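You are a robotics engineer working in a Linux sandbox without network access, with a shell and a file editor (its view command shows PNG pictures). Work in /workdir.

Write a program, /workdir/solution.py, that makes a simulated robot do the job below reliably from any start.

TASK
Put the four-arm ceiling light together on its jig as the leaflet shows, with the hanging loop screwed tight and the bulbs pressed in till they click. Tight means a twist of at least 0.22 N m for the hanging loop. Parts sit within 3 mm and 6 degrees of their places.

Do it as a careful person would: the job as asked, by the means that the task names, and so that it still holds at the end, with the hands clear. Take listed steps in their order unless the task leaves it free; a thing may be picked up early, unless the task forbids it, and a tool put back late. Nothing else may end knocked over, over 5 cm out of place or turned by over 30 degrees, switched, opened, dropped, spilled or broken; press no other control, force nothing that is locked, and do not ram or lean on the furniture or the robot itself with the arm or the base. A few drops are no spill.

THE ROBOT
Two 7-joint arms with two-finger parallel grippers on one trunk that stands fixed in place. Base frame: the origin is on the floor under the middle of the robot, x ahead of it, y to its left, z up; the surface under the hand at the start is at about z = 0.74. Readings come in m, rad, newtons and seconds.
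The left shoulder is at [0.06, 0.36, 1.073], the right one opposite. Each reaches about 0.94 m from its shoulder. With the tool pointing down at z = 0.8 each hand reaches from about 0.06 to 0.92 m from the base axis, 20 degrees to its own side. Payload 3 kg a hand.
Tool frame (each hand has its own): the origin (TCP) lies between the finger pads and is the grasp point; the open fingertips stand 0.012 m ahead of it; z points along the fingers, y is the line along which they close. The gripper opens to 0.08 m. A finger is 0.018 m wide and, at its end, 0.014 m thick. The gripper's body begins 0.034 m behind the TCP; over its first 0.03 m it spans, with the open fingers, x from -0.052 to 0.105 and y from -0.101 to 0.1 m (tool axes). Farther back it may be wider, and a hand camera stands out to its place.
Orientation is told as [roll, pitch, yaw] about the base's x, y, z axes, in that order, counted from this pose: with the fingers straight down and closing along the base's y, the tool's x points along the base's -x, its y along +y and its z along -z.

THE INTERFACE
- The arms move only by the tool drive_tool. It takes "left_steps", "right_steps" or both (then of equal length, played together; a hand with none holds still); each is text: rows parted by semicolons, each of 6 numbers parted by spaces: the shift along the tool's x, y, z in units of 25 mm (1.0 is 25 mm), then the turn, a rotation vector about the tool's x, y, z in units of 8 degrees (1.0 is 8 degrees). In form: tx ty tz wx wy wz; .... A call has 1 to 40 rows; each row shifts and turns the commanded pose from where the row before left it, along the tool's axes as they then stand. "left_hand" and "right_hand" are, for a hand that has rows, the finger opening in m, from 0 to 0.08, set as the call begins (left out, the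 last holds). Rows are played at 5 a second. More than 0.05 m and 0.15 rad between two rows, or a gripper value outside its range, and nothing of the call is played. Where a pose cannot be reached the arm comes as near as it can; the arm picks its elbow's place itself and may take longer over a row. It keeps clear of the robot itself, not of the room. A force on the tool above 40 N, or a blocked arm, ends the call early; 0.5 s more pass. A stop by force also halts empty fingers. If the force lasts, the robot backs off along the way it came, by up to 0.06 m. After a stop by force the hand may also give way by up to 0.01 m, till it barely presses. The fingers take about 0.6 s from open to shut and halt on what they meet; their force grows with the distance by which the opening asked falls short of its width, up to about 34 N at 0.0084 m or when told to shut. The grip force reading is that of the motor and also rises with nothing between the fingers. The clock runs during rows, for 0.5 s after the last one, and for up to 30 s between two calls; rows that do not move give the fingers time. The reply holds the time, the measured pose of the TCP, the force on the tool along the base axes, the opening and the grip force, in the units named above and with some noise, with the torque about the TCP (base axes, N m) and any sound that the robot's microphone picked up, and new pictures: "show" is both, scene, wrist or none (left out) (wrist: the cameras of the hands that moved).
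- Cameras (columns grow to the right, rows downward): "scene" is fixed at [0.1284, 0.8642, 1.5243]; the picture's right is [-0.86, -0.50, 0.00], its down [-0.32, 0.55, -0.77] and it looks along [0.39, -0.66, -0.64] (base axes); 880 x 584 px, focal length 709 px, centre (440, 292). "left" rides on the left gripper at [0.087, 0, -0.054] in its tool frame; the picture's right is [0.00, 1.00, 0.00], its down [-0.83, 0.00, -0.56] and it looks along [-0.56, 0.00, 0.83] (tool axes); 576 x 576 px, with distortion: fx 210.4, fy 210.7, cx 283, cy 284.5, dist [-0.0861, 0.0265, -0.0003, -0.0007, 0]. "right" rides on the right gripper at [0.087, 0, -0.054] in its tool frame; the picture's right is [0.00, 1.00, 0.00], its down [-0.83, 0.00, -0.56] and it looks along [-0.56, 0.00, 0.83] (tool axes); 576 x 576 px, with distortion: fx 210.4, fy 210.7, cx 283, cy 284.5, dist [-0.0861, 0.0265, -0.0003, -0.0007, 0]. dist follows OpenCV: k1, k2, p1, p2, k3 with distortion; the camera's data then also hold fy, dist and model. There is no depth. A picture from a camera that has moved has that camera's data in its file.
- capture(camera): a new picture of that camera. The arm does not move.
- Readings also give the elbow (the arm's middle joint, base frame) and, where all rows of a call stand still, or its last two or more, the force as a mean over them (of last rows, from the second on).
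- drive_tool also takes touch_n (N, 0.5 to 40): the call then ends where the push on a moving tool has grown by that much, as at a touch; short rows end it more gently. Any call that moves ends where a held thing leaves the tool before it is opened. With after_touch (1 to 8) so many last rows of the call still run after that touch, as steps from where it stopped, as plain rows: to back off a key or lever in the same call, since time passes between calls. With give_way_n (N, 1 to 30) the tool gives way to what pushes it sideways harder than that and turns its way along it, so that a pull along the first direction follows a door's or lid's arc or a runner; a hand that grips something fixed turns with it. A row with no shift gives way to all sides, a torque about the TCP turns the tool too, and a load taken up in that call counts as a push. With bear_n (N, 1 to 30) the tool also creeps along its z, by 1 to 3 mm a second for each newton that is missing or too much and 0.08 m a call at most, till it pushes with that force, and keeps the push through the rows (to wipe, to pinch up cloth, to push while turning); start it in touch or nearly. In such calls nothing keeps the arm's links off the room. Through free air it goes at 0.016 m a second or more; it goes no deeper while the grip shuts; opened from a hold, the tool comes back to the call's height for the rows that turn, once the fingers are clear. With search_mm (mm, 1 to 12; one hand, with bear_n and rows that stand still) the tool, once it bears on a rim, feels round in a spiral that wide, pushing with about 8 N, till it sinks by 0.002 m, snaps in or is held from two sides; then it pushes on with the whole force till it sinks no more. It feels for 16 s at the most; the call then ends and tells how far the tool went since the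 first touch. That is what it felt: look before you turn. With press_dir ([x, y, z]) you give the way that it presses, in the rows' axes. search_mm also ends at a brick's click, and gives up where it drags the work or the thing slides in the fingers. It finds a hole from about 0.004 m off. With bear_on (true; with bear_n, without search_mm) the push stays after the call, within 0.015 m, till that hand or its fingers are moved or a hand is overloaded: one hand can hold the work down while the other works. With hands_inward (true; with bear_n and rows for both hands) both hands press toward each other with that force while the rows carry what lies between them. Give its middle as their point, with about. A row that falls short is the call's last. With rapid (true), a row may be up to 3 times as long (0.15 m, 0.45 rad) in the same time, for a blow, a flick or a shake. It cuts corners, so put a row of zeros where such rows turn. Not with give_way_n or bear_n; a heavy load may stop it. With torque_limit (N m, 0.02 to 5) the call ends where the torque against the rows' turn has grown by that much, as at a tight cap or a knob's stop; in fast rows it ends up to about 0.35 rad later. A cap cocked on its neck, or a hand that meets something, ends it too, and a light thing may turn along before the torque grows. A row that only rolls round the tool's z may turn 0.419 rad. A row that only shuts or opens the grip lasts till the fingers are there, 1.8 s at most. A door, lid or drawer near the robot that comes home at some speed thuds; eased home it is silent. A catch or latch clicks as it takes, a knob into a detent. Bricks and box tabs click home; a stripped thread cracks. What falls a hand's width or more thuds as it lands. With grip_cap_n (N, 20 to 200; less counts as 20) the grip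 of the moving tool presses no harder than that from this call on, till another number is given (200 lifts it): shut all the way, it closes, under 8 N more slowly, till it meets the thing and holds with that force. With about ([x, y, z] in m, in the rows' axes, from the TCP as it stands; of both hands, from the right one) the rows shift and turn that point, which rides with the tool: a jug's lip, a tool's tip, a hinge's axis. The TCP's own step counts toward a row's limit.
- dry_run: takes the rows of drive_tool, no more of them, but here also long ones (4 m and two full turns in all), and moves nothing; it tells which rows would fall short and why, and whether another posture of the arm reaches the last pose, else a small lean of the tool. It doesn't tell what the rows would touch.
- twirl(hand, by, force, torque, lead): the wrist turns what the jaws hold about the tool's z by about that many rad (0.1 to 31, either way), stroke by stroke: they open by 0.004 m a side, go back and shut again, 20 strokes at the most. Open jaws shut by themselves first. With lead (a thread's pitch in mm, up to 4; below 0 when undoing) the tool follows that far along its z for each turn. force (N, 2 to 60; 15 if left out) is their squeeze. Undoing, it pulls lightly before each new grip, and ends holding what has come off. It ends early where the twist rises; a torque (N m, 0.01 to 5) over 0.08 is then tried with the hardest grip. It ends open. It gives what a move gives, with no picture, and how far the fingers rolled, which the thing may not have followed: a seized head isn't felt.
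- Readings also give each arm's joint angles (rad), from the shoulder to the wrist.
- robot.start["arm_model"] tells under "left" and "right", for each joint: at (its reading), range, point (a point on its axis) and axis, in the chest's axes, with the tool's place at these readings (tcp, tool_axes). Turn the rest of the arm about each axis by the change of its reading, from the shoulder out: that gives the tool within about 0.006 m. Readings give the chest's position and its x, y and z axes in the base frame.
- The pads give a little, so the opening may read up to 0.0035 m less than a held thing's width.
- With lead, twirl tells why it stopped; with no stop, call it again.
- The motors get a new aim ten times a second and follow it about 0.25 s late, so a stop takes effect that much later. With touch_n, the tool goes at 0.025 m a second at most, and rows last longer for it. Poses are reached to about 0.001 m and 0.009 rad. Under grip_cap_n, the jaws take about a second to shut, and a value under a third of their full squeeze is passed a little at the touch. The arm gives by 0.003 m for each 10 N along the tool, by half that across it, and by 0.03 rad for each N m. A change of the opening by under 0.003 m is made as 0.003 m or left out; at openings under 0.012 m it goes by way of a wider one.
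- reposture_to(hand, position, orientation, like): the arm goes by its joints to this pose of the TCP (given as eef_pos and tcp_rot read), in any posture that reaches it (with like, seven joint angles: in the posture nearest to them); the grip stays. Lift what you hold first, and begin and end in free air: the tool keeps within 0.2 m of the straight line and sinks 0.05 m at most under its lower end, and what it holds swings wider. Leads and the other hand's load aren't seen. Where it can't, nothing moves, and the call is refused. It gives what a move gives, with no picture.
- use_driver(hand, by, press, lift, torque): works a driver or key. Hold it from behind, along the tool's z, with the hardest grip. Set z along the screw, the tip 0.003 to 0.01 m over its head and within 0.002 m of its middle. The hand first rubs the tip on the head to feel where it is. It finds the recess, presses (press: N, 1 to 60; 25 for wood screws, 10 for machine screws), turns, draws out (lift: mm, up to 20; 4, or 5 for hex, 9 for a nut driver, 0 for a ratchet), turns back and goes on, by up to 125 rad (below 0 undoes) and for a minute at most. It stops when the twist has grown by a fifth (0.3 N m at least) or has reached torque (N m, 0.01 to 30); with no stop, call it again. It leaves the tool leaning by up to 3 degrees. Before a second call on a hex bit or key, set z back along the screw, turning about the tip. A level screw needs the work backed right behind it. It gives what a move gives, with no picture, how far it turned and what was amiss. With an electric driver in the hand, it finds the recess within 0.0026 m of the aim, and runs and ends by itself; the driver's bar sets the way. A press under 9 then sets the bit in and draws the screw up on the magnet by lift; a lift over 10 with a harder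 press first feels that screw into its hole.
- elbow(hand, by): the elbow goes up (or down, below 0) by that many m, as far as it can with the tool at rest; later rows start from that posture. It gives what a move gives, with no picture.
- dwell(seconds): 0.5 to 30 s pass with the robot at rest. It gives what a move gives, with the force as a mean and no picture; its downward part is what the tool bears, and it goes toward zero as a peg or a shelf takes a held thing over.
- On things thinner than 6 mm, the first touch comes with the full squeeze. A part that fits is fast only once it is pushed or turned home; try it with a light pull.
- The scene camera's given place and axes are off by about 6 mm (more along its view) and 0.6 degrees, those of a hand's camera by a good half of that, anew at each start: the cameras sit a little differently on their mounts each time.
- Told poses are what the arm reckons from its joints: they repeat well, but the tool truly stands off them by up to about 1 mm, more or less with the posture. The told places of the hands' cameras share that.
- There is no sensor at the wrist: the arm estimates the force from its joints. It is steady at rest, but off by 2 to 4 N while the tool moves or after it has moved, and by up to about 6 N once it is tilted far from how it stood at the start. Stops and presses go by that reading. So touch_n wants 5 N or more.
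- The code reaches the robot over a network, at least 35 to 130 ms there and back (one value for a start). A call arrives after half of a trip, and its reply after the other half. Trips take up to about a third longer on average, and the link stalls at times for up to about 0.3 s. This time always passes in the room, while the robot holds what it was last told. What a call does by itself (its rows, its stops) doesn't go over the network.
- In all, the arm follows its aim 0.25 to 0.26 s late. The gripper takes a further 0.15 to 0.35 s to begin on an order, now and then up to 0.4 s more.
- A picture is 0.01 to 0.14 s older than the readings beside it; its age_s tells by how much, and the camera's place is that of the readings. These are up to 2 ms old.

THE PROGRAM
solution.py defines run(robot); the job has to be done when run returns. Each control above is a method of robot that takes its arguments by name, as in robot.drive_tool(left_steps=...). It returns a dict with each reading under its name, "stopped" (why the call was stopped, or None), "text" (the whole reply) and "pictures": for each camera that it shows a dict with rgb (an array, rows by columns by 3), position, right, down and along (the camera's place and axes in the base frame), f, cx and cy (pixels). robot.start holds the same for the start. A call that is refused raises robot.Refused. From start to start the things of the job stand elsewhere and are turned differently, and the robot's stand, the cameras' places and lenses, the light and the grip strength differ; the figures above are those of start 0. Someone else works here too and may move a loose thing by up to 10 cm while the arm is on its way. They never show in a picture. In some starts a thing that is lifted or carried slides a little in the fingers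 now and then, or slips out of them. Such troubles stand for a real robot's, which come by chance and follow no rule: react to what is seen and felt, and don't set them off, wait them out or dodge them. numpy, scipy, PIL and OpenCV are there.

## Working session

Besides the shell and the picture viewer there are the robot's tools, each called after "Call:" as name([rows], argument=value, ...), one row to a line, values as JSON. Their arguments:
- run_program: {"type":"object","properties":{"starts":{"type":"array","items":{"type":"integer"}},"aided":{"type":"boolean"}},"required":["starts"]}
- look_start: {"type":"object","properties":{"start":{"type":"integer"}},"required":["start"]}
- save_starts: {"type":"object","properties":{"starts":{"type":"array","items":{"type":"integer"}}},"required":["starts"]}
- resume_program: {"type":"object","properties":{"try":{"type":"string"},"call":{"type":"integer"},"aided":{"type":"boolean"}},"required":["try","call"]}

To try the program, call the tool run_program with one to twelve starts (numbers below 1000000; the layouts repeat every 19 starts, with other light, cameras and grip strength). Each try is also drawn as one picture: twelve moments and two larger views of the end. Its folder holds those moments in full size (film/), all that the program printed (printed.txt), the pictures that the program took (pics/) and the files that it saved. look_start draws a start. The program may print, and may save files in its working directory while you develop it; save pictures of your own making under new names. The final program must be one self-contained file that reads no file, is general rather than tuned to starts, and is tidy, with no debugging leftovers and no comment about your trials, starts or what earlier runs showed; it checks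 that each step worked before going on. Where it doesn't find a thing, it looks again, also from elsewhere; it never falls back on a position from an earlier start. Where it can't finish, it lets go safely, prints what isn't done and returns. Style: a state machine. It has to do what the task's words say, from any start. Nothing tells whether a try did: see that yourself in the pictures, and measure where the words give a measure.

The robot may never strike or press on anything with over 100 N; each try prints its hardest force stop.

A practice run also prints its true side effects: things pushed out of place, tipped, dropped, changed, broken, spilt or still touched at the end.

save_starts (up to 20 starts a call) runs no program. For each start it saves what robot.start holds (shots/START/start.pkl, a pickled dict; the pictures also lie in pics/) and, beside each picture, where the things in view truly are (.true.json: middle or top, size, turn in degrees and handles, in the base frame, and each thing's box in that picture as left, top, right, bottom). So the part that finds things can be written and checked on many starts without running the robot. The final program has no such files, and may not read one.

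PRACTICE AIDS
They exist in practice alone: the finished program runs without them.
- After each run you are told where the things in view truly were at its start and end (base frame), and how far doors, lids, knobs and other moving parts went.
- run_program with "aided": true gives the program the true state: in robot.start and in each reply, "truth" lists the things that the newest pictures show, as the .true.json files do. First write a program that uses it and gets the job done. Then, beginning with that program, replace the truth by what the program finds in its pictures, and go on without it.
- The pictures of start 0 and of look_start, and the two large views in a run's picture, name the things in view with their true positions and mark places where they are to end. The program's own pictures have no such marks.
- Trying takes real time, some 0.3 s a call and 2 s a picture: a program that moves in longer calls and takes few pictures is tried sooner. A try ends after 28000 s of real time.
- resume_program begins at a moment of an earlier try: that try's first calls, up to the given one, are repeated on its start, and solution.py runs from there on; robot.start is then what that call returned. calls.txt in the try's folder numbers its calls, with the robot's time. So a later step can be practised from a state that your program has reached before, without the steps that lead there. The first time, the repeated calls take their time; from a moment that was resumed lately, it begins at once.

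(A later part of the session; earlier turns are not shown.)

```bash
cd /workdir && cat src/z_run.py
```

```text
# ------------------------------------------------------- the state machine

class State(enum.Enum):
    SURVEY = "look over the whole bench"
    SEARCH = "look round one spot for what has moved or fallen"
    CHOOSE = "plan the next move"
    APPROACH = "go over a part and measure it"
    GRASP = "take it"
    DRAG = "drag it into the open, if it cannot be taken where it lies"
    HAND_OVER = "pass a dish that lay upside down to the other hand"
    CARRY = "bring it over its goal"
    SET_DOWN = "put it on the bench"
    INSERT = "line it up and lower it onto its seat"
    PRESS = "press a bulb till it clicks"
    RELEASE = "let go and see that it sits"
    PUSH_HOME = "press a bulb that has not clicked yet with a fingertip"
    SCREW = "run the loop down its thread"
    TIGHTEN = "tighten it"
    INSPECT = "look the finished light over"
    TRUE_UP = "turn an arm that stands askew back to the middle of its play"
    FINISH = "clear the hands and report"
    DONE = "done"


# Poses of the left hand (x, y, z, yaw, pitch) from which the bench is looked over, and those of a second look.
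SURVEYS = [[(0.45, 0.52, 1.04, 0, 0), (0.58, 0.68, 1.06, 0, 0), (0.70, 0.50, 1.03, -80, 0), (0.70, 0.32, 1.03, -160, 0),
            (0.66, 0.10, 1.03, 70, 0), (0.76, 0.32, 1.04, 0, -15), (0.50, 0.20, 0.98, 0, -30), (0.48, 0.14, 1.0, 0, 10)],
           [(0.42, 0.62, 1.0, -30, 0), (0.62, 0.56, 1.03, -130, 0), (0.74, 0.42, 1.04, -40, 0), (0.72, 0.16, 1.03, -90, 0),
            (0.56, 0.24, 1.0, -170, 0), (0.62, 0.02, 1.03, 0, 0), (0.50, 0.30, 1.0, 80, 0), (0.40, 0.30, 1.0, 0, 0)]]
BENCH_LOW, BENCH_HIGH = np.array([0.21, -0.82]), np.array([1.0, 0.68])
RING_GRIP = 44.7 * MM   # the height of the tool over the loop's foot while it turns the ring
RING_OPENING = 46 * MM  # the opening at which the fingers pass the ring however it is turned
TIGHT = 0.44        # N m, with room for the error of the reading
ASKEW = 2 * MM      # how far off its place a part may be seen before its arm is trued up
PRISED = 9 * MM     # the opening at which the ring has had all the twist that the grip can give


def unseen_terrain():
    """What is kept clear of before the bench has been seen."""
    ahead = np.arange(MAP_LOW[0], MAP_HIGH[0] - CELL / 2, CELL)
    heights = np.interp(ahead, [0.58, 0.64, 0.82, 0.88], [0.16, 0.25, 0.25, 0.28])
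    return Terrain(np.repeat(heights[:, None], round((MAP_HIGH[1] - MAP_LOW[1]) / CELL), 1), [])


class Job:
    """Each state is a method that returns the next state."""

    def __init__(self, robot):
        self.robot = robot
        self.hands = [Hand(robot, side) for side in SIDES]
        self.bench = None
        self.calibrated = set()
        self.move = None        # the move under way
        self.hold = None        # the pose of the held part in the tool frame
        self.spot = None        # where to search
        self.searched = []      # the spots that have been searched since the last move
        self.screwer = None
        self.idle_twist = 0.0
        self.counts = collections.Counter()

    def run(self, state=State.SURVEY):
        while state is not State.DONE:
            self.counts[state] += 1
            try:
                state = getattr(self, state.name.lower())()
            except self.robot.Refused as refusal:
                print(f"Not done: the robot refused a call in the step '{state.value}': {refusal}")
                state = State.DONE if state is State.FINISH else State.FINISH

    # ---- moving

    def terrain(self):
        if self.bench is None:
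            return unseen_terrain()
        return self.bench.terrain() if self.hold is None else self.bench.terrain(self.move.thing)

    def follow_route(self, hand, end, opening=None):
        ends = round(hand.width, 3), round(hand.width if opening is None else opening, 3)
        near = np.vstack([finger_points(width) for width in np.linspace(*ends, math.ceil(np.ptp(ends) / 0.025) + 1)])
        laden = self.hold is not None and hand is self.move.hand
        if laden:
            near = np.vstack([near, apply(self.hold, self.move.thing.shape.points[::2])])
        terrain = self.terrain()
        path = route(hand.chain, hand.aim, end, terrain, near)
        if path is None:
            return False
        if laden:
            path = skirting(hand, path, terrain, near, self.bench.jig.middle)
            arrived = hand.drive(lowered(hand, path, terrain, near), stride=0.022)
        else:
            arrived = hand.drive(path, opening=opening)
        hand.way_back = path[-2::-1] if arrived else []
        return arrived

    def park(self, hand):
        if hand.parked:
            return
        if not self.follow_route(hand, hand.parking):
            hand.drive(hand.way_back or [shifted(hand.aim, Z * 0.05)])
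            self.follow_route(hand, hand.parking)
        if hand.parked:
            hand.straighten()

    def travel(self, hand, end, opening=None):
        """Takes a hand to a pose by a safe route, while the other one waits aside."""
        for other in self.hands:
            if other is not hand or hand.twisted and self.hold is None:
                self.park(other)
        return self.follow_route(hand, end, opening)

    def views_from(self, hand, tools):
        return [hand.look() for tool in tools if self.travel(hand, tool, 0.08)]

    def still_holds(self):
        hand = self.move.hand
        if hand.stopped and "left the tool" in hand.stopped:
            hand.drive([], rest=4)
        return hand.width > 0.8 * MM

    def dropped(self):
        """Sets off the search for a part that has left the fingers."""
        hand, thing = self.move.hand, self.move.thing
        self.spot, self.hold = np.r_[apply(hand.tool @ self.hold, thing.shape.middle)[:2], BENCH], None
        print(f"The {NAMES[thing.shape]} slipped out of the fingers.")
        self.bench.forget(thing)
        hand.rise(0.04)
        return State.SEARCH

    def shoved(self):
        """Sets off the search for a part that the fingers have met but not taken."""
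        self.move.hand.failures.append(self.move.tool)
        self.spot = self.move.thing.middle
        self.bench.forget(self.move.thing)
        return State.SEARCH

    def put_back(self):
        """Gives up a move with the part in the fingers: it returns to where it lay."""
        move = self.move
        move.hand.failures += [move.tool, move.goal @ inverse(self.hold)]
        move.goal, move.seat, move.missed = move.thing.place, None, move.seat
        return State.CARRY

    # ---- looking

    def survey(self):
        seen = {hand: [] for hand in self.hands}
        for poses in SURVEYS:
            for hand in sorted(self.hands, key=lambda hand: hand.parked):
                seen[hand] += self.views_from(hand, [hand.mirrored(*spot) for spot in poses])
                if hand not in self.calibrated and (mount := calibrate(seen[hand])) is not None:
                    hand.mount = mount
                    self.calibrated.add(hand)
            views = sum(seen.values(), [])
            if self.bench is None:
                jigs, _ = find(views, {JIG: 1}, BENCH_LOW, BENCH_HIGH)
                if not jigs:
                    continue
                self.bench = Bench(*jigs)
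            self.bench.update(views, BENCH_LOW, BENCH_HIGH)
            self.bench.clutter, self.bench.bare = map_clutter(views, self.bench.things)
            self.spot = self.bench.next_hint(self.searched)
            if len(self.calibrated) == 2 and (self.spot is not None or not self.bench.missing_parts()):
                break
        if self.bench is None:
            return State.FINISH
        return State.CHOOSE if self.spot is None else State.SEARCH

    def search(self):
        views = []
        for spot, count, reach in ((self.spot, 3, 0.17), (np.r_[self.spot[:2], BENCH], 6, 0.3)):
            hand, tools = viewpoints(self.hands, spot, self.terrain(), count)
            views += self.views_from(hand, [tool for tool in tools if all(np.abs(tool - v.tool).max() > 0.02 for v in views)])
            low, high = np.maximum(self.spot[:2] - reach, BENCH_LOW), np.minimum(self.spot[:2] + reach, BENCH_HIGH)
            self.bench.update(views, low, high)
            if not self.bench.missing_parts():
                return State.CHOOSE
        self.searched.append(self.spot)
        self.spot = self.bench.next_hint(self.searched)
        if self.spot is not None and len(self.searched) % 3:
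            return State.SEARCH
        if len(self.searched) < 7 and self.counts[State.SURVEY] < 8:
            return State.SURVEY
        self.bench.trust_hints()
        return State.CHOOSE

    def choose(self):
        seats = self.bench.open_seats()
        if not self.bench.loop_seat.fast and (not seats or ORDER.index(seats[0].shape) > ORDER.index(LOOP)):
            return State.SCREW if self.counts[State.SCREW] < 7 else State.FINISH
        if any(self.counts[seat] < 3 for seat in self.bench.unclicked()):
            return State.PUSH_HOME
        if not seats:
            return State.INSPECT if self.counts[State.INSPECT] < 2 + self.counts[State.TRUE_UP] else State.FINISH
        if self.counts[State.CHOOSE] > 120:
            return State.FINISH
        self.move = self.bench.clearing_move(self.hands) or self.bench.fitting_move(self.hands, self.bench.loose(seats[0].shape))
        if self.move.thing is None:
            self.counts["no move"] += 1
            return State.SURVEY if self.counts["no move"] < 2 else State.FINISH
        self.searched, self.bench.hints = [], []
        return State.APPROACH

    # ---- taking a part

    def approach(self):
        move = self.move
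        hand, thing, planned = move.hand, move.thing, move.thing.place
        if not self.travel(hand, move.grip.backed_off(move.tool, HOVER), move.grip.opening):
            hand.failures.append(move.tool)
            self.park(hand)
            return State.CHOOSE
        view = hand.look()
        near = [other for other in self.bench.loose() if other is not thing and apart(other.middle, thing.middle) < 0.1]
        support = self.bench.support(thing, [view], thing.rest.ways(planned, 3 * MM))
        unsure = not isinstance(move.grip, Drag) if support is None else support < SHOWN     # a drag feels its way
        if unsure or self.bench.recheck([view], near):
            self.spot = thing.middle
            hand.failures += [move.tool] * unsure
            return State.SEARCH
        swung = np.linalg.norm(turn_vector((inverse(planned) @ thing.place)[:3, :3]))
        if apart(thing.middle, apply(planned, thing.shape.middle)) > 5 * MM or swung > 12 * DEG:
            return State.CHOOSE
        move.tool = move.grip.follow(move.tool, planned, thing.place)
        return State.DRAG if isinstance(move.grip, Drag) else State.GRASP

    def drag(self):
        move = self.move
        hand = move.hand
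        hand.drive([shifted(move.tool, Z * 0.012)], stride=0.012)
        if hand.lower(shifted(move.tool, -Z * 0.013), touch=5) > MM:
            hand.drive([shifted(hand.aim, -Z * 1.8 * MM)], rest=2)
            hand.drive([shifted(hand.aim, (move.goal - move.thing.place)[:3, 3] * [1, 1, 0])], stride=0.0025, touch_n=15)
        hand.rise(0.05)
        return self.shoved()

    def grasp(self):
        move = self.move
        hand, grip = move.hand, move.grip
        hand.drive([grip.backed_off(move.tool, HOVER - 0.012)], stride=0.012)
        reached = hand.lower(move.tool) < 3 * MM
        if reached:
            hand.grip(0)
        exact = not (grip.aside or grip.skew or isinstance(grip, Pinch))
        if not reached or hand.width < 1.5 * MM or exact and abs(hand.width - grip.width + MM) > 3 * MM:
            hand.grip(grip.opening)
            hand.drive([grip.backed_off(move.tool, HOVER)], stride=0.012)
            return self.shoved()
        self.hold = inverse(hand.tool) @ move.thing.place
        if exact:
            self.hold[1, 3] -= apply(self.hold, grip.point)[1]
        slide = way_out(hand, move.thing, self.terrain())
        if slide.any():
            hand.drive([shifted(hand.aim, Z * 4 * MM + slide * share) for share in (0, 1)], stride=0.006)
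        if self.still_holds():
            hand.rise(0.035 if move.thing.place[2, 3] < BENCH + 0.03 else 0.06, rest=1)
        if not self.still_holds():
            return self.dropped()
        return State.HAND_OVER if move.taker else State.CARRY

    def hand_over(self):
        move = self.move
        giver, taker = move.hand, move.taker
        waiting = {hand: hand.mirrored(0.5, 0.2, 1.1, 90) for hand in self.hands}
        facing = {hand: hand.mirrored(0.5, 0.1, 1.1, 90, 90) @ pose(rotation=turn(Z * 45 * DEG)) for hand in self.hands}
        met = self.travel(giver, waiting[giver]) and self.follow_route(taker, waiting[taker], 0.08)
        met = met and giver.drive([facing[giver], shifted(facing[giver], -Y * 0.1 * giver.outward)], stride=0.022)
        if met:
            self.hold[1, 3] -= apply(self.hold, DISH.middle)[1]
            self.measure_hold(giver.look())
            dish = giver.tool @ self.hold
            rotation = turn(turn_onto(facing[taker][:3, 2], -dish[:3, 2])) @ facing[taker][:3, :3]
            tool = pose(apply(dish, inverse(HANDED_OVER)[:3, 3]), rotation)
            met = taker.drive([facing[taker], tool @ pose(-Z * 0.04)]) and taker.drive([tool], stride=0.004, rest=1, touch_n=7)
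        if met:
            taker.grip(0)
            met = abs(taker.width - 56.4 * MM) < 4 * MM
        if met:
            giver.grip(0.08)
            self.hold = HANDED_OVER.copy()
            self.move = Move(0, move.thing, taker, STANDING_GRIPS[DISH][0], move.goal @ inverse(self.hold), move.goal)
            move.thing.rest, move.thing.place = UPRIGHT[DISH], move.goal
        else:
            taker.grip(0.08)
        for hand in (giver, taker) if met else (taker, giver):
            if hand.tool[2, 2] > -0.9:
                hand.drive([hand.aim @ pose(-Z * 0.06), waiting[hand]], stride=0.022)
        if not self.still_holds():
            return self.dropped()
        return State.CARRY if met else self.put_back()

    def carry(self):
        move = self.move
        above = ENTRY[move.thing.shape] + 0.018 if move.seat else 0.03
        end = shifted(move.goal @ inverse(self.hold), Z * above)
        arrived = self.travel(move.hand, end)
        if not arrived and self.still_holds():
            arrived = self.travel(move.hand, end)
        if not self.still_holds():
            return self.dropped()
        if arrived:
            return State.INSERT if move.seat else State.SET_DOWN
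        if move.goal is not move.thing.place:
            return self.put_back()
        self.travel(move.hand, shifted(move.tool, Z * 0.04))    # where it was taken, however it now sits in the fingers
        move.goal = move.hand.tool @ self.hold
        move.goal[2, 3] -= apply(move.goal, move.thing.shape.points)[:, 2].min() - BENCH
        return State.SET_DOWN

    def measure_hold(self, view):
        """Measures how the part sits in the fingers.  Tells whether the view shows it there."""
        shape, fits = self.move.thing.shape, []
        for off, swing in [(1, 0), (4, 0)] + [(2, swing) for swing in (-20, -10, 10, 20) if shape is ARM]:
            start = pose(rotation=turn(Y * swing * DEG)) @ self.hold
            ways = shifts(X * off * MM, Y * 0.4 * MM, Z * off * MM) + turns(np.zeros(3), Y * off * 2.5 * DEG, X * 0.6 * DEG)
            ways += turns(start[:3, 3], start[:3, 2] * off * 1.5 * DEG) if shape in (ARM, LOOP) else []
            fits.append(measure(shape, start, [view], ways, [(JIG, self.bench.jig.place)], carried=True))
            if fits[-1][1] > SHOWN and shape is not ARM:    # much of an arm looks right even when it has swung
                break
        hold, support = max(fits, key=lambda fit: fit[1])
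        if support > SHOWN:
            self.hold = hold
        return support > SHOWN

    def tool_for(self, goal):
        """The pose of the tool that puts the held part upright at a goal."""
        if self.move.thing.shape is ARM:
            return goal @ inverse(self.hold)
        tool = self.move.hand.tool
        part = tool @ self.hold
        return shifted(turned_about(tool, turn_onto(part[:3, 2], Z), part[:3, 3]), goal[:3, 3] - part[:3, 3])

    # ---- putting it down

    def set_down(self):
        move = self.move
        hand, thing = move.hand, move.thing
        tool, view = move.goal @ inverse(self.hold), hand.look()
        if stands(move.goal) and not move.grip.aside and self.measure_hold(view):
            tool = self.tool_for(move.goal)
        hand.drive([pose(np.r_[tool[:2, 3], hand.aim[2, 3]], tool[:3, :3])], stride=0.012)
        hand.lower(shifted(tool, -Z * 4 * MM), touch=5)
        if not self.still_holds():
            return self.dropped()
        place = hand.tool @ self.hold
        hand.grip(min(hand.width + 16 * MM, 0.08))
        self.hold = None
        hand.drive([move.grip.backed_off(hand.aim, HOVER)], stride=0.012)
        thing.rest, thing.place = resting(thing.shape, place)
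        thing.set_aside += 1
        support = self.bench.support(thing, [hand.look()], thing.rest.ways(thing.place, 5 * MM))
        shown = support is not None and support > SHOWN
        self.spot = move.missed.place[:3, 3] if shown and move.missed else thing.middle
        return State.CHOOSE if shown and not move.missed else State.SEARCH

    def measure_seat(self, seat, views, others):
        """Where the views show a seat to be, by the jig or the part under it; or None."""
        base = seat.under.part if seat.under else self.bench.jig
        nominal = seat.under.place if seat.under else base.place
        ways = shifts(X * MM, Y * MM, Z * 0.3 * MM) + turns(self.bench.jig.middle, Z * 0.4 * DEG)
        others = others + around([thing for thing in self.bench.things if thing not in (base, seat.part, self.move.thing)],
                                 seat.place[:3, 3])
        place, support = measure(base.shape, nominal, views, ways, others)
        return place @ inverse(nominal) @ seat.place if support > SHOWN else None

    def line_up(self):
        """Brings the held part just over its entry.  Returns the pose of the tool with the part on its seat."""
        move = self.move
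        hand, shape, tool = move.hand, move.thing.shape, None
        for above in (7 * MM, 4 * MM, 4 * MM):
            view = hand.look()
            if not self.still_holds() or not self.measure_hold(view):
                return None
            goal = self.measure_seat(move.seat, [view], [(shape, view.tool @ self.hold)])
            move.goal = move.goal if goal is None else pose(goal[:3, 3], (goal if shape is ARM else move.goal)[:3, :3])
            before, tool = tool, self.tool_for(move.goal)
            swung = angle_between(tool[:3, 2], hand.tool[:3, 2]) > 5 * DEG
            if swung and crowding(tool[None], self.terrain(), seats=move.goal[None, :3, 3])[0] == np.inf:
                return None
            over = shifted(tool, Z * (ENTRY[shape] + above))
            if apart(over[:3, 3], hand.tool[:3, 3]) > 2 * MM or over[2, 3] > hand.tool[2, 3]:
                hand.drive([pose(np.r_[over[:2, 3], max(over[2, 3], hand.aim[2, 3])], over[:3, :3])], stride=0.006)
            hand.lower(over)
            if before is not None and np.linalg.norm((tool - before)[:3, 3]) < 1.5 * MM:
                break
        return tool

    def insert(self):
        move = self.move
        hand, shape = move.hand, move.thing.shape
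        hand.heard_click = False
        seated = 5 * MM if shape is BULB else 2.5 * MM      # a bulb stands higher till it clicks
        on_rim = max(ENTRY[shape] - 5 * MM, seated)
        for _ in range(3):
            tool = self.line_up()
            if tool is None:
                break
            gap = self.sink(tool)
            if gap > on_rim and self.still_holds():
                gap = self.sink(tool)
            if gap > on_rim and self.still_holds():
                tool = self.feel_for_entry(tool)
            if gap > seated and self.still_holds():
                gap = self.sink(tool, touch=10)
            if not self.still_holds():
                return State.RELEASE
            if gap < LET_GO[shape] and (shape is not ARM or self.hangs_level()):
                return State.PRESS if shape is BULB else State.RELEASE
            hand.rise(ENTRY[shape] + 0.012 - gap)
        return self.put_back() if self.still_holds() else self.dropped()

    def hangs_level(self):
        """Whether the held arm is level.  One whose hook has missed the pocket has swung in the fingers."""
        hand = self.move.hand
        self.measure_hold(hand.look())
        return angle_between(Z, (hand.tool @ self.hold)[:3, 2]) < 4 * DEG

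    def sink(self, tool, touch=7):
        """Lowers the held part till it touches.  Tells how far the tool then stands above a pose."""
        return self.move.hand.lower(shifted(tool, -Z * 4 * MM), touch) - 4 * MM

    def feel_for_entry(self, tool):
        """Feels round for the entry with a part that stands on its rim.  Returns the corrected pose of the tool."""
        hand = self.move.hand
        hand.drive([], rest=2, bear_n=8, search_mm=4, press_dir=(-Z @ hand.tool[:3, :3]).tolist())
        hand.aim = hand.tool
        if self.move.thing.shape is ARM and hand.tool[2, 3] < tool[2, 3] + 0.01:
            hand.drive([shifted(tool, Z * 3 * MM)], stride=0.004)   # its pocket leaves the outer end free to swing
            return tool
        return pose(np.r_[hand.tool[:2, 3], tool[2, 3]], tool[:3, :3])

    def push_for_click(self, hand, seat):
        """Pushes down in short steps till a click is heard or the force is all that a bulb can need."""
        for _ in range(10):
            if hand.heard_click or hand.force[2] > 31:
                break
            if not hand.drive([shifted(hand.aim, -Z * 2 * MM)], stride=0.002, rest=2):
                break
        hand.drive([hand.tool], stride=0.004)
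        seat.fast = hand.heard_click

    def press(self):
        self.push_for_click(self.move.hand, self.move.seat)
        return State.RELEASE

    def release(self):
        move = self.move
        hand, thing, seat = move.hand, move.thing, move.seat
        place, self.hold = hand.tool @ self.hold, None
        hand.grip(RING_OPENING if thing.shape is LOOP else hand.width + 15 * MM)
        hand.rise(0.045)
        view = hand.look()
        goal = self.measure_seat(seat, [view], [(thing.shape, seat.place)])
        place = seat.turned_like(move.goal if goal is None else goal, place)
        if self.bench.sits(thing, seat, place, [view]):
            return State.CHOOSE
        print(f"The {NAMES[thing.shape]} is not seen on its seat.")
        self.spot = thing.middle
        return State.SEARCH

    def push_home(self):
        seat = min(self.bench.unclicked(), key=lambda seat: self.counts[seat])
        self.counts[seat] += 1
        hand, tool = plan_pushing(self.hands, apply(seat.part.place, Z * BULB_TIP), self.bench.terrain(seat.part))
        if not self.travel(hand, shifted(tool, Z * 0.03), 0):
            return State.CHOOSE
        hand.heard_click = False
        if abs(hand.lower(shifted(tool, -Z * 5 * MM)) - 5 * MM) < 4 * MM:
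            self.push_for_click(hand, seat)
        hand.rise(0.05)
        return State.CHOOSE

    # ---- the hanging loop

    def measure_loop(self, view):
        """Finds how high the loop stands on its thread, and how its ring is turned."""
        loop = self.bench.loop_seat.part
        others = around([thing for thing in self.bench.things if thing is not loop], loop.middle)
        ways = shifts(X * MM, Y * MM, Z * 3 * MM) + turns(loop.place[:3, 3], Z * 8 * DEG)
        starts = [loop.place @ pose(rotation=turn(Z * yaw)) for yaw in YAWS[:12]]
        place, support = max((measure(LOOP, start, [view], ways, others) for start in starts), key=lambda fit: fit[1])
        if support > SHOWN:
            loop.place = place

    def screw(self):
        loop = self.bench.loop_seat.part
        ring = np.r_[self.bench.jig.place[:2, 3], loop.place[2, 3] + RING_GRIP]
        lowest = BENCH + HUB_TOP + COLUMN_TOP + RING_GRIP
        hand, last = plan_screwing(self.hands, ring, self.bench.terrain(loop))
        self.screwer = hand

        def over_ring():
            ahead = (heading(loop.place[:3, 0]) - last) % math.pi
            return ahead, pose(np.r_[loop.place[:2, 3], ring[2]], tool_rotation(last + ahead))

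        if not self.travel(hand, shifted(over_ring()[1], Z * 0.05), RING_OPENING):
            return State.CHOOSE
        self.measure_loop(hand.look())
        ahead, tool = over_ring()
        hand.spin(wrap(yaw_of(hand.aim) - last - math.pi / 2) + math.pi / 2 - ahead, 0.3)
        hand.drive([shifted(tool, Z * 0.03)], stride=0.012)
        hand.lower(tool)
        for _ in range(22):
            self.idle_twist = hand.torque[2]
            hand.grip(0)
            if not 2.5 * MM < hand.width < 8 * MM:
                break
            if not self.stroke(hand, ahead):
                return State.TIGHTEN
            hand.grip(RING_OPENING)
            hand.spin(-math.pi, 0.4, rest=1)
            hand.settle()
            tool = shifted(tool, -Z * min(PITCH * ahead / (2 * math.pi), tool[2, 3] - lowest))
            ahead = math.pi
            hand.drive([pose(tool[:3, 3], tool_rotation(last + ahead))], stride=0.004)
        hand.grip(RING_OPENING)
        hand.rise(0.05)
        return State.CHOOSE

    def stroke(self, hand, angle):
        """Turns the loop on by an angle.  Tells whether it still runs freely: a tight ring prises the fingers apart."""
        width = hand.width
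        for _ in range(3):
            before = yaw_of(hand.tool)
            ended = hand.spin(angle, 0.2, torque_limit=0.28)
            if ended or hand.width > width + MM:
                return hand.width < width + MM
            angle -= abs(wrap(yaw_of(hand.tool) - before))
        return False

    def tighten(self):
        hand, seat = self.screwer, self.bench.loop_seat
        loop, home = seat.part, seat.place[2, 3] - THREAD
        for _ in range(14):
            hand.spin(0.05, 0.02, rest=3)
            twist, prised = hand.torque[2], hand.width > PRISED
            if twist - self.idle_twist > TIGHT or prised or hand.stopped:
                break
        loop.place = pose(np.r_[loop.place[:2, 3], home], turn(Z * yaw_of(hand.tool)))
        hand.drive([], rest=4, opening=RING_OPENING)
        twist -= hand.torque[2]
        hand.rise(0.045)
        self.measure_loop(hand.look())
        if twist > (0.24 if prised else 0.32) and loop.place[2, 3] - home < 2.5 * MM:
            seat.offset, seat.fast = shifted(seat.offset, -Z * THREAD), True
        return State.CHOOSE

    # ---- the end

    def inspect(self):
        jig = self.bench.jig
        hand, tools = viewpoints(self.hands, jig.middle, self.terrain(), 5)
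        views = self.views_from(hand, tools)
        self.bench.support(jig, views, jig.rest.ways(jig.place, MM))
        for seat in self.bench.seats:
            if not self.bench.sits(seat.part, seat, seat.turned_like(seat.place, seat.part.place), views):
                print(f"A {NAMES[seat.shape]} is not seen in its place.")
                self.spot = seat.part.middle
                self.bench.forget(seat.part)
        if self.bench.open_seats():
            return State.SEARCH
        return State.TRUE_UP if self.bench.askew(ASKEW) and self.counts[State.TRUE_UP] < 5 else State.FINISH

    def true_up(self):
        bulb, shift = max(self.bench.askew(ASKEW), key=lambda found: np.linalg.norm(found[1]))
        move = cheapest(takes(self.hands, bulb, self.bench.terrain(bulb)))
        hand, grip, planned = move.hand, move.grip, bulb.place
        if move.thing is None or not self.travel(hand, grip.backed_off(move.tool, 0.045), grip.opening):
            return State.FINISH
        self.bench.support(bulb, [hand.look()], shifts(X * MM, Y * MM, Z * 0.3 * MM))
        tool = shifted(move.tool, (bulb.place - planned)[:3, 3])
        hand.drive([grip.backed_off(tool, 0.035)], stride=0.012)
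        if hand.lower(tool) < 3 * MM:
            hand.grip(0)
            centred = hand.tool[:3, 1] * (inverse(tool) @ hand.tool)[1, 3]      # the fingers take the bulb to their middle
            hand.creep(unit(shift), (shift - centred) @ unit(shift))
            hand.grip(grip.opening)
        hand.drive([grip.backed_off(hand.aim, HOVER)], stride=0.012)
        return State.INSPECT

    def finish(self):
        if self.hold is not None:
            hand = self.move.hand
            hand.lower(pose(np.r_[hand.aim[:2, 3], BENCH + 0.012], hand.aim[:3, :3]), touch=5)
            hand.grip(self.move.grip.opening)
            self.hold = None
            hand.rise(HOVER)
        for hand in self.hands:
            self.park(hand)
        for hand in self.hands:
            self.follow_route(hand, hand.mirrored(0.45, 0.25, 1.15))
        if self.bench is None:
            print("Not done: the jig was not found, so nothing was put together.")
            return State.DONE
        undone = [f"{count} x {NAMES[shape]} not fitted"
                  for shape, count in collections.Counter(seat.shape for seat in self.bench.open_seats()).items()]
        undone += ["the hanging loop is not tight"] * (not self.bench.loop_seat.fast)
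        undone += ["a bulb was not heard to click"] * len(self.bench.unclicked())
        undone += ["an arm stands askew"] * len(self.bench.askew(3 * MM))
        print("Not done: " + "; ".join(undone) + "." if undone else "The light is put together.")
        return State.DONE


def run(robot):
    cv2.setNumThreads(1)
    Job(robot).run()
```

Call:
run_program(starts=[152,153,154,155,156,157,158,159], aided=true)

```text
start 152: the program ran to its end; ended at 1643 s after 535 calls; force stops 0; side effects: none; picture: runs/053_start152/film.png
truly, at the start (base frame, m): light arm middle [0.47, 0.331, 0.777], turned -15.0 degrees; glass dish middle [0.458, -0.032, 0.747], turned 61.0 degrees; candle tube middle [0.472, 0.18, 0.76], turned -149.0 degrees; light arm middle [0.613, 0.561, 0.777], turned -141.0 degrees; glass dish middle [0.56, -0.207, 0.747], turned -89.0 degrees; candle tube middle [0.575, -0.275, 0.76], turned -53.0 degrees; light arm middle [0.789, 0.341, 0.777], turned -109.0 degrees; glass dish middle [0.615, -0.041, 0.747], turned 99.0 degrees; candle tube middle [0.565, 0.112, 0.76], turned 23.0 degrees; light arm middle [0.586, 0.22, 0.777], turned 39.0 degrees; glass dish middle [0.773, -0.092, 0.747], turned -81.0 degrees; candle tube middle [0.553, -0.374, 0.76], turned 140.0 degrees; brass column middle [0.695, 0.381, 0.783], turned 11.0 degrees; candle bulb middle [0.731, -0.01, 0.752], turned 118.0 degrees; candle bulb middle [0.718, -0.186, 0.752], turned 100.0 degrees; candle bulb middle [0.883, -0.139, 0.752], turned -10.0 degrees
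truly, at the end (base frame, m): light arm middle [0.75, 0.08, 0.812], turned -45.0 degrees; glass dish middle [0.619, 0.05, 0.811], turned 32.0 degrees; candle tube middle [0.618, 0.049, 0.829], turned 167.0 degrees; light arm middle [0.65, 0.18, 0.812], turned 135.0 degrees; glass dish middle [0.782, 0.211, 0.811], turned 30.0 degrees; candle tube middle [0.619, 0.212, 0.829], turned 142.0 degrees; light arm middle [0.649, 0.08, 0.812], turned -136.0 degrees; glass dish middle [0.62, 0.211, 0.811], turned -51.0 degrees; candle tube middle [0.782, 0.211, 0.829], turned -37.0 degrees; light arm middle [0.751, 0.18, 0.812], turned 45.0 degrees; glass dish middle [0.781, 0.049, 0.811], turned -66.0 degrees; candle tube middle [0.781, 0.05, 0.829], turned -144.0 degrees; brass column middle [0.7, 0.13, 0.841], turned -24.0 degrees; candle bulb middle [0.618, 0.05, 0.868], turned -74.0 degrees; candle bulb middle [0.781, 0.049, 0.868], turned -52.0 degrees; candle bulb middle [0.782, 0.211, 0.868], turned 90.0 degrees
The light is put together.

start 153: the program ran to its end; ended at 854 s after 230 calls; force stops 0; side effects: none; picture: runs/053_start153/film.png
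truly, at the start (base frame, m): light arm middle [0.659, 0.405, 0.777], turned -70.0 degrees; glass dish middle [0.874, -0.3, 0.747], turned 152.0 degrees; candle tube middle [0.525, -0.041, 0.76], turned -148.0 degrees; light arm middle [0.493, 0.126, 0.777], turned 60.0 degrees; glass dish middle [0.61, 0.012, 0.747], turned -150.0 degrees; candle tube middle [0.634, -0.076, 0.76], turned 45.0 degrees; light arm middle [0.808, 0.076, 0.777], turned 87.0 degrees; glass dish middle [0.694, -0.074, 0.747], turned -88.0 degrees; candle tube middle [0.821, -0.46, 0.76], turned 125.0 degrees; light arm middle [0.63, 0.135, 0.777], turned 137.0 degrees; glass dish middle [0.48, -0.314, 0.747], turned -100.0 degrees; candle tube middle [0.525, -0.158, 0.76], turned -66.0 degrees; brass column middle [0.892, 0.288, 0.783], turned 174.0 degrees; candle bulb middle [0.567, -0.421, 0.752], turned -165.0 degrees; candle bulb middle [0.665, -0.179, 0.752], turned 72.0 degrees; candle bulb middle [0.57, -0.233, 0.752], turned -58.0 degrees
truly, at the end (base frame, m): light arm middle [0.75, -0.02, 0.812], turned -45.0 degrees; glass dish middle [0.874, -0.3, 0.747], turned 152.0 degrees; candle tube middle [0.525, -0.041, 0.76], turned -148.0 degrees; light arm middle [0.65, -0.02, 0.812], turned -135.0 degrees; glass dish middle [0.478, 0.281, 0.747], turned -150.0 degrees; candle tube middle [0.78, -0.219, 0.76], turned -15.0 degrees; light arm middle [0.749, 0.081, 0.812], turned 46.0 degrees; glass dish middle [0.638, -0.319, 0.747], turned -179.0 degrees; candle tube middle [0.821, -0.46, 0.76], turned 125.0 degrees; light arm middle [0.65, 0.08, 0.812], turned 135.0 degrees; glass dish middle [0.48, -0.314, 0.747], turned -100.0 degrees; candle tube middle [0.525, -0.158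, 0.76], turned -66.0 degrees; brass column middle [0.954, 0.255, 0.783], turned 169.0 degrees; candle bulb middle [0.567, -0.421, 0.752], turned -165.0 degrees; candle bulb middle [0.665, -0.179, 0.752], turned 72.0 degrees; candle bulb middle [0.57, -0.233, 0.752], turned -58.0 degrees
The arm slipped out of the fingers.
Not done: 1 x column not fitted; 1 x hanging loop not fitted; 4 x dish not fitted; 4 x candle tube not fitted; 4 x bulb not fitted; the hanging loop is not tight.

start 154: the program ran to its end; ended at 1936 s after 639 calls; force stops 0; side effects: none; picture: runs/053_start154/film.png
truly, at the start (base frame, m): light arm middle [0.647, 0.257, 0.777], turned -155.0 degrees; glass dish middle [0.797, 0.106, 0.747], turned 92.0 degrees; candle tube middle [0.671, -0.303, 0.76], turned 104.0 degrees; light arm middle [0.452, 0.267, 0.777], turned 32.0 degrees; glass dish middle [0.482, -0.11, 0.747], turned -171.0 degrees; candle tube middle [0.687, 0.025, 0.76], turned -44.0 degrees; light arm middle [0.542, 0.585, 0.777], turned -24.0 degrees; glass dish middle [0.604, -0.316, 0.747], turned 80.0 degrees; candle tube middle [0.755, -0.339, 0.76], turned -111.0 degrees; light arm middle [0.588, 0.348, 0.777], turned 0.0 degrees; glass dish middle [0.849, -0.394, 0.747], turned 48.0 degrees; candle tube middle [0.651, -0.246, 0.76], turned -179.0 degrees; brass column middle [0.747, 0.559, 0.783], turned -154.0 degrees; candle bulb middle [0.563, 0.117, 0.752], turned -134.0 degrees; candle bulb middle [0.913, -0.164, 0.752], turned 177.0 degrees; candle bulb middle [0.762, -0.187, 0.753], turned 60.0 degrees
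truly, at the end (base frame, m): light arm middle [0.75, 0.08, 0.812], turned -45.0 degrees; glass dish middle [0.782, 0.211, 0.811], turned -149.0 degrees; candle tube middle [0.781, 0.05, 0.829], turned -151.0 degrees; light arm middle [0.651, 0.181, 0.812], turned 134.0 degrees; glass dish middle [0.619, 0.05, 0.811], turned -156.0 degrees; candle tube middle [0.781, 0.21, 0.829], turned 166.0 degrees; light arm middle [0.65, 0.081, 0.812], turned -136.0 degrees; glass dish middle [0.62, 0.212, 0.811], turned -11.0 degrees; candle tube middle [0.618, 0.049, 0.829], turned -6.0 degrees; light arm middle [0.75, 0.18, 0.812], turned 45.0 degrees; glass dish middle [0.781, 0.05, 0.811], turned -178.0 degrees; candle tube middle [0.62, 0.213, 0.829], turned -89.0 degrees; brass column middle [0.7, 0.13, 0.841], turned 175.0 degrees; candle bulb middle [0.62, 0.212, 0.868], turned 44.0 degrees; candle bulb middle [0.781, 0.211, 0.868], turned 89.0 degrees; candle bulb middle [0.782, 0.049, 0.868], turned -122.0 degrees
The light is put together.

start 155: the program ran to its end; ended at 1755 s after 594 calls; force stops 0; side effects: none; picture: runs/053_start155/film.png
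truly, at the start (base frame, m): light arm middle [0.499, -0.058, 0.777], turned 139.0 degrees; glass dish middle [0.562, -0.365, 0.747], turned -36.0 degrees; candle tube middle [0.715, -0.133, 0.76], turned -35.0 degrees; light arm middle [0.555, 0.067, 0.777], turned -141.0 degrees; glass dish middle [0.524, -0.477, 0.747], turned 60.0 degrees; candle tube middle [0.693, -0.211, 0.76], turned 98.0 degrees; light arm middle [0.69, 0.037, 0.777], turned 177.0 degrees; glass dish middle [0.895, -0.506, 0.747], turned -167.0 degrees; candle tube middle [0.579, -0.152, 0.76], turned 140.0 degrees; light arm middle [0.589, 0.252, 0.777], turned -56.0 degrees; glass dish middle [0.622, -0.239, 0.747], turned -93.0 degrees; candle tube middle [0.652, -0.594, 0.76], turned 167.0 degrees; brass column middle [0.874, 0.329, 0.783], turned 153.0 degrees; candle bulb middle [0.603, -0.479, 0.752], turned -33.0 degrees; candle bulb middle [0.806, -0.434, 0.752], turned -78.0 degrees; candle bulb middle [0.663, -0.344, 0.752], turned 51.0 degrees
truly, at the end (base frame, m): light arm middle [0.7, -0.17, 0.812], turned -45.0 degrees; glass dish middle [0.731, -0.201, 0.811], turned -21.0 degrees; candle tube middle [0.733, -0.039, 0.829], turned 100.0 degrees; light arm middle [0.701, -0.07, 0.812], turned 44.0 degrees; glass dish middle [0.569, -0.038, 0.811], turned 166.0 degrees; candle tube middle [0.569, -0.201, 0.829], turned 8.0 degrees; light arm middle [0.6, -0.169, 0.812], turned -135.0 degrees; glass dish middle [0.569, -0.201, 0.811], turned -47.0 degrees; candle tube middle [0.73, -0.202, 0.829], turned 108.0 degrees; light arm middle [0.6, -0.07, 0.812], turned 135.0 degrees; glass dish middle [0.733, -0.039, 0.811], turned -33.0 degrees; candle tube middle [0.569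, -0.039, 0.829], turned 168.0 degrees; brass column middle [0.65, -0.12, 0.841], turned 95.0 degrees; candle bulb middle [0.569, -0.201, 0.868], turned -75.0 degrees; candle bulb middle [0.73, -0.201, 0.868], turned -134.0 degrees; candle bulb middle [0.569, -0.038, 0.868], turned 179.0 degrees
The light is put together.

start 156: the program ran to its end; ended at 1814 s after 568 calls; force stops 0; side effects: none; picture: runs/053_start156/film.png
truly, at the start (base frame, m): light arm middle [0.45, 0.268, 0.777], turned 76.0 degrees; glass dish middle [0.65, 0.012, 0.747], turned 80.0 degrees; candle tube middle [0.548, -0.079, 0.76], turned 21.0 degrees; light arm middle [0.828, 0.451, 0.777], turned -157.0 degrees; glass dish middle [0.571, -0.189, 0.747], turned -97.0 degrees; candle tube middle [0.867, -0.207, 0.76], turned -95.0 degrees; light arm middle [0.597, 0.395, 0.777], turned -172.0 degrees; glass dish middle [0.482, 0.086, 0.747], turned 58.0 degrees; candle tube middle [0.718, -0.024, 0.76], turned 168.0 degrees; light arm middle [0.589, 0.514, 0.777], turned 105.0 degrees; glass dish middle [0.675, -0.092, 0.747], turned 74.0 degrees; candle tube middle [0.817, -0.378, 0.76], turned 77.0 degrees; brass column middle [0.402, 0.486, 0.783], turned 96.0 degrees; candle bulb middle [0.485, -0.08, 0.752], turned 158.0 degrees; candle bulb middle [0.478, -0.213, 0.752], turned -81.0 degrees; candle bulb middle [0.427, -0.138, 0.752], turned 67.0 degrees
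truly, at the end (base frame, m): light arm middle [0.6, 0.181, 0.812], turned 135.0 degrees; glass dish middle [0.731, 0.048, 0.811], turned 125.0 degrees; candle tube middle [0.569, 0.05, 0.829], turned -10.0 degrees; light arm middle [0.7, 0.08, 0.812], turned -46.0 degrees; glass dish middle [0.732, 0.211, 0.811], turned 39.0 degrees; candle tube middle [0.73, 0.049, 0.829], turned -110.0 degrees; light arm middle [0.6, 0.081, 0.812], turned -136.0 degrees; glass dish middle [0.57, 0.213, 0.811], turned -137.0 degrees; candle tube middle [0.731, 0.212, 0.829], turned 155.0 degrees; light arm middle [0.7, 0.181, 0.812], turned 45.0 degrees; glass dish middle [0.568, 0.05, 0.811], turned 59.0 degrees; candle tube middle [0.569, 0.213, 0.829], turned 166.0 degrees; brass column middle [0.65, 0.13, 0.841], turned 19.0 degrees; candle bulb middle [0.569, 0.212, 0.868], turned 45.0 degrees; candle bulb middle [0.731, 0.212, 0.868], turned 106.0 degrees; candle bulb middle [0.568, 0.05, 0.868], turned -74.0 degrees
The light is put together.

start 157: the program ran to its end; ended at 1895 s after 614 calls; force stops 0; side effects: none; picture: runs/053_start157/film.png
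truly, at the start (base frame, m): light arm middle [0.428, 0.058, 0.777], turned 73.0 degrees; glass dish middle [0.536, -0.15, 0.747], turned -113.0 degrees; candle tube middle [0.474, -0.237, 0.76], turned -47.0 degrees; light arm middle [0.642, 0.022, 0.777], turned -113.0 degrees; glass dish middle [0.591, -0.461, 0.747], turned -49.0 degrees; candle tube middle [0.528, 0.059, 0.76], turned 52.0 degrees; light arm middle [0.693, 0.336, 0.777], turned -95.0 degrees; glass dish middle [0.86, -0.437, 0.747], turned 14.0 degrees; candle tube middle [0.681, -0.24, 0.76], turned -46.0 degrees; light arm middle [0.686, 0.15, 0.777], turned -60.0 degrees; glass dish middle [0.456, -0.432, 0.747], turned -39.0 degrees; candle tube middle [0.585, -0.258, 0.76], turned -116.0 degrees; brass column middle [0.874, 0.252, 0.783], turned 38.0 degrees; candle bulb middle [0.829, -0.526, 0.752], turned -109.0 degrees; candle bulb middle [0.787, -0.426, 0.752], turned 170.0 degrees; candle bulb middle [0.69, -0.35, 0.752], turned -78.0 degrees
truly, at the end (base frame, m): light arm middle [0.7, -0.17, 0.812], turned -44.0 degrees; glass dish middle [0.568, -0.2, 0.811], turned -8.0 degrees; candle tube middle [0.568, -0.201, 0.829], turned -137.0 degrees; light arm middle [0.7, -0.07, 0.812], turned 45.0 degrees; glass dish middle [0.569, -0.039, 0.811], turned 41.0 degrees; candle tube middle [0.569, -0.039, 0.829], turned -113.0 degrees; light arm middle [0.599, -0.169, 0.812], turned -136.0 degrees; glass dish middle [0.732, -0.039, 0.811], turned -106.0 degrees; candle tube middle [0.732, -0.039, 0.829], turned -90.0 degrees; light arm middle [0.6, -0.07, 0.812], turned 135.0 degrees; glass dish middle [0.732, -0.201, 0.811], turned -23.0 degrees; candle tube middle [0.732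, -0.2, 0.829], turned -146.0 degrees; brass column middle [0.65, -0.12, 0.841], turned -25.0 degrees; candle bulb middle [0.569, -0.039, 0.868], turned 45.0 degrees; candle bulb middle [0.732, -0.201, 0.868], turned -135.0 degrees; candle bulb middle [0.568, -0.2, 0.868], turned -75.0 degrees
The light is put together.

start 158: the program ran to its end; ended at 1844 s after 602 calls; force stops 0; side effects: none; picture: runs/053_start158/film.png
truly, at the start (base frame, m): light arm middle [0.533, 0.514, 0.777], turned -33.0 degrees; glass dish middle [0.587, -0.252, 0.747], turned -112.0 degrees; candle tube middle [0.562, -0.126, 0.76], turned -157.0 degrees; light arm middle [0.46, 0.17, 0.777], turned 79.0 degrees; glass dish middle [0.353, -0.092, 0.747], turned -128.0 degrees; candle tube middle [0.843, -0.135, 0.76], turned 46.0 degrees; light arm middle [0.662, 0.358, 0.777], turned 167.0 degrees; glass dish middle [0.686, -0.067, 0.747], turned 99.0 degrees; candle tube middle [0.706, -0.293, 0.76], turned 115.0 degrees; light arm middle [0.539, 0.622, 0.777], turned -27.0 degrees; glass dish middle [0.925, -0.224, 0.747], turned -165.0 degrees; candle tube middle [0.509, -0.194, 0.76], turned 125.0 degrees; brass column middle [0.748, 0.562, 0.783], turned -47.0 degrees; candle bulb middle [0.652, 0.085, 0.752], turned 24.0 degrees; candle bulb middle [0.616, -0.026, 0.752], turned 3.0 degrees; candle bulb middle [0.386, 0.106, 0.752], turned 105.0 degrees
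truly, at the end (base frame, m): light arm middle [0.7, 0.231, 0.812], turned 46.0 degrees; glass dish middle [0.568, 0.261, 0.811], turned 115.0 degrees; candle tube middle [0.73, 0.098, 0.829], turned 53.0 degrees; light arm middle [0.6, 0.23, 0.812], turned 136.0 degrees; glass dish middle [0.568, 0.099, 0.811], turned -143.0 degrees; candle tube middle [0.569, 0.261, 0.829], turned 3.0 degrees; light arm middle [0.699, 0.13, 0.812], turned -46.0 degrees; glass dish middle [0.73, 0.097, 0.811], turned 145.0 degrees; candle tube middle [0.568, 0.1, 0.829], turned 116.0 degrees; light arm middle [0.6, 0.131, 0.812], turned -135.0 degrees; glass dish middle [0.731, 0.262, 0.811], turned 46.0 degrees; candle tube middle [0.731, 0.263, 0.829], turned -9.0 degrees; brass column middle [0.65, 0.181, 0.841], turned -83.0 degrees; candle bulb middle [0.73, 0.098, 0.868], turned -120.0 degrees; candle bulb middle [0.568, 0.1, 0.868], turned -76.0 degrees; candle bulb middle [0.568, 0.261, 0.868], turned 46.0 degrees
The light is put together.

start 159: the program ran to its end; ended at 1780 s after 596 calls; force stops 0; side effects: none; picture: runs/053_start159/film.png
truly, at the start (base frame, m): light arm middle [0.879, 0.335, 0.777], turned -29.0 degrees; glass dish middle [0.601, -0.169, 0.747], turned 112.0 degrees; candle tube middle [0.604, -0.241, 0.76], turned 82.0 degrees; light arm middle [0.664, 0.167, 0.777], turned -30.0 degrees; glass dish middle [0.566, -0.386, 0.747], turned 66.0 degrees; candle tube middle [0.817, -0.349, 0.76], turned 35.0 degrees; light arm middle [0.499, 0.055, 0.777], turned 27.0 degrees; glass dish middle [0.646, 0.057, 0.747], turned 130.0 degrees; candle tube middle [0.726, -0.2, 0.76], turned 8.0 degrees; light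 arm middle [0.485, 0.242, 0.777], turned 68.0 degrees; glass dish middle [0.4, -0.107, 0.747], turned 125.0 degrees; candle tube middle [0.541, -0.058, 0.76], turned -111.0 degrees; brass column middle [0.702, 0.43, 0.783], turned -99.0 degrees; candle bulb middle [0.38, -0.275, 0.752], turned -62.0 degrees; candle bulb middle [0.901, -0.431, 0.752], turned 13.0 degrees; candle bulb middle [0.641, -0.5, 0.752], turned -2.0 degrees
truly, at the end (base frame, m): light arm middle [0.599, -0.07, 0.812], turned -135.0 degrees; glass dish middle [0.567, -0.101, 0.811], turned 96.0 degrees; candle tube middle [0.568, -0.101, 0.829], turned 23.0 degrees; light arm middle [0.701, 0.03, 0.812], turned 44.0 degrees; glass dish middle [0.732, 0.061, 0.811], turned -54.0 degrees; candle tube middle [0.731, -0.101, 0.829], turned 141.0 degrees; light arm middle [0.599, 0.03, 0.812], turned 136.0 degrees; glass dish middle [0.731, -0.1, 0.811], turned -147.0 degrees; candle tube middle [0.733, 0.06, 0.829], turned -37.0 degrees; light arm middle [0.7, -0.07, 0.812], turned -45.0 degrees; glass dish middle [0.568, 0.062, 0.811], turned -144.0 degrees; candle tube middle [0.569, 0.06, 0.829], turned 101.0 degrees; brass column middle [0.65, -0.02, 0.841], turned -130.0 degrees; candle bulb middle [0.568, -0.101, 0.868], turned -76.0 degrees; candle bulb middle [0.732, 0.061, 0.868], turned 89.0 degrees; candle bulb middle [0.731, -0.101, 0.868], turned -120.0 degrees
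The light is put together.
```

```bash
cd /workdir && python dev/sum.py 053_start153 | tail -60; python dev/acc2.py 053 | tail -30
```

```text
== 053_start153 9 moves 3 aside 0 snaps [ 230    854] END real 587 cpu 113 mem 297
   > right TUBE [635 -76 760] cost 2.5 along 34 pitch 35 yaw -60 -> ASIDE [ 780 -220 740]
     43 appro support DISH [695 -75 747] None ERR [ 1.7 -1.2 0. ] tilt 0.0/0
   > left COLUMN [891 287 782] cost 0.5 along 79 pitch -20 yaw -30 -> SEAT [701 29 799 ]
     157 appro support COLUMN [891 287 782] 0.1 ERR [-62 32 -0.5] tilt 0.0/0
     157 searc SEARCH
     163 searc found COLUMN [953 254 782] 0.56 ERR [-0.6 -0.2 -0.5] tilt 0.0/0
     163 searc hook out ERR [-6.3 -2.3 11] tilt 10/0 dyaw -2.6
   > left ARM [743 77 823] cost 0.4 along 66 pitch 0 yaw 15 -> SEAT [782 110 775 ]
     169 grasp ! ['stopped in row 5 (left hand): the held thing left the tool
     171 searc SEARCH
     177 searc tumbled ARM 3 (array([750 , 78, 806]), np.float64(0.44), 'ERR [ 1.1 -2.2 -5.4] tilt 2.8/0 dyaw -0.8') cpu 7
     184 searc tumbled ARM 6 (array([749, 80, 812]), np.float64(0.64), 'ERR [ 0.5 -0.2 0.3] tilt 0.8/0 dyaw 1.0') cpu 12
     184 surve SURVEY
     230 finis askew 3.0 [] | 45: 135: -135: -45:
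     230 finis Not done: 1 x column not fitted; 1 x hanging loop not fitted; 4 x dish not fitted; 4 x candle tube not fitted; 4 x bulb not fitted
053 152 |  0  0  0  0 |  0  0  0  0 | -1  0  0 -1 | -1  0  0 -1 | -1  0  0  0 | -1  0  0  0 | dish [ 1.4  0.4  0.8  1.4]
053 153 |  0  0  0  0 |  0  0  1  0 | dish [ 0  0  0  0]
053 154 |  0  2  0  0 |  0  2  0  0 |  0  1  0  0 |  0  1  0  0 | -1  1 -1  0 | -1  0  0 -1 | dish [ 1.4  1.4  0.8  1.5]
053 155 |  0  0  0  0 |  0  0  0  0 |  0 -1  0 -1 |  0 -1  0 -1 |  0 -1  0 -1 |  0  0 -1  0 | dish [ 0.4  0.4  1.7  0.8]
053 156 |  0  0  0  0 |  0  0  0  0 | -1 -1 -1  0 | -1 -1 -1  0 | -1 -1 -1  0 | -1 -1  0  0 | dish [ 1.5  0.8  0.8  2.1]
053 157 |  0  0  0  0 |  0  0  0  0 | -1  0  0 -1 | -1  0  0 -1 |  0  0 -1  0 | -1  1  0  0 | dish [ 1.5  0.8  0.8  0.4]
053 158 |  0  0  0  0 |  0  0  0  0 | -1 -1  0 -1 | -1 -1  0 -1 | -1 -1  0 -1 |  0 -1  1  1 | dish [ 0.8  2.1  0.8  0.8]
053 159 |  0  0  0  0 |  0  0  0  0 |  0 -1  0 -1 |  0 -1  0 -1 |  0 -1 -1 -1 |  0  0 -1  1 | dish [ 1.7  1.4  0.8  1. ]
```

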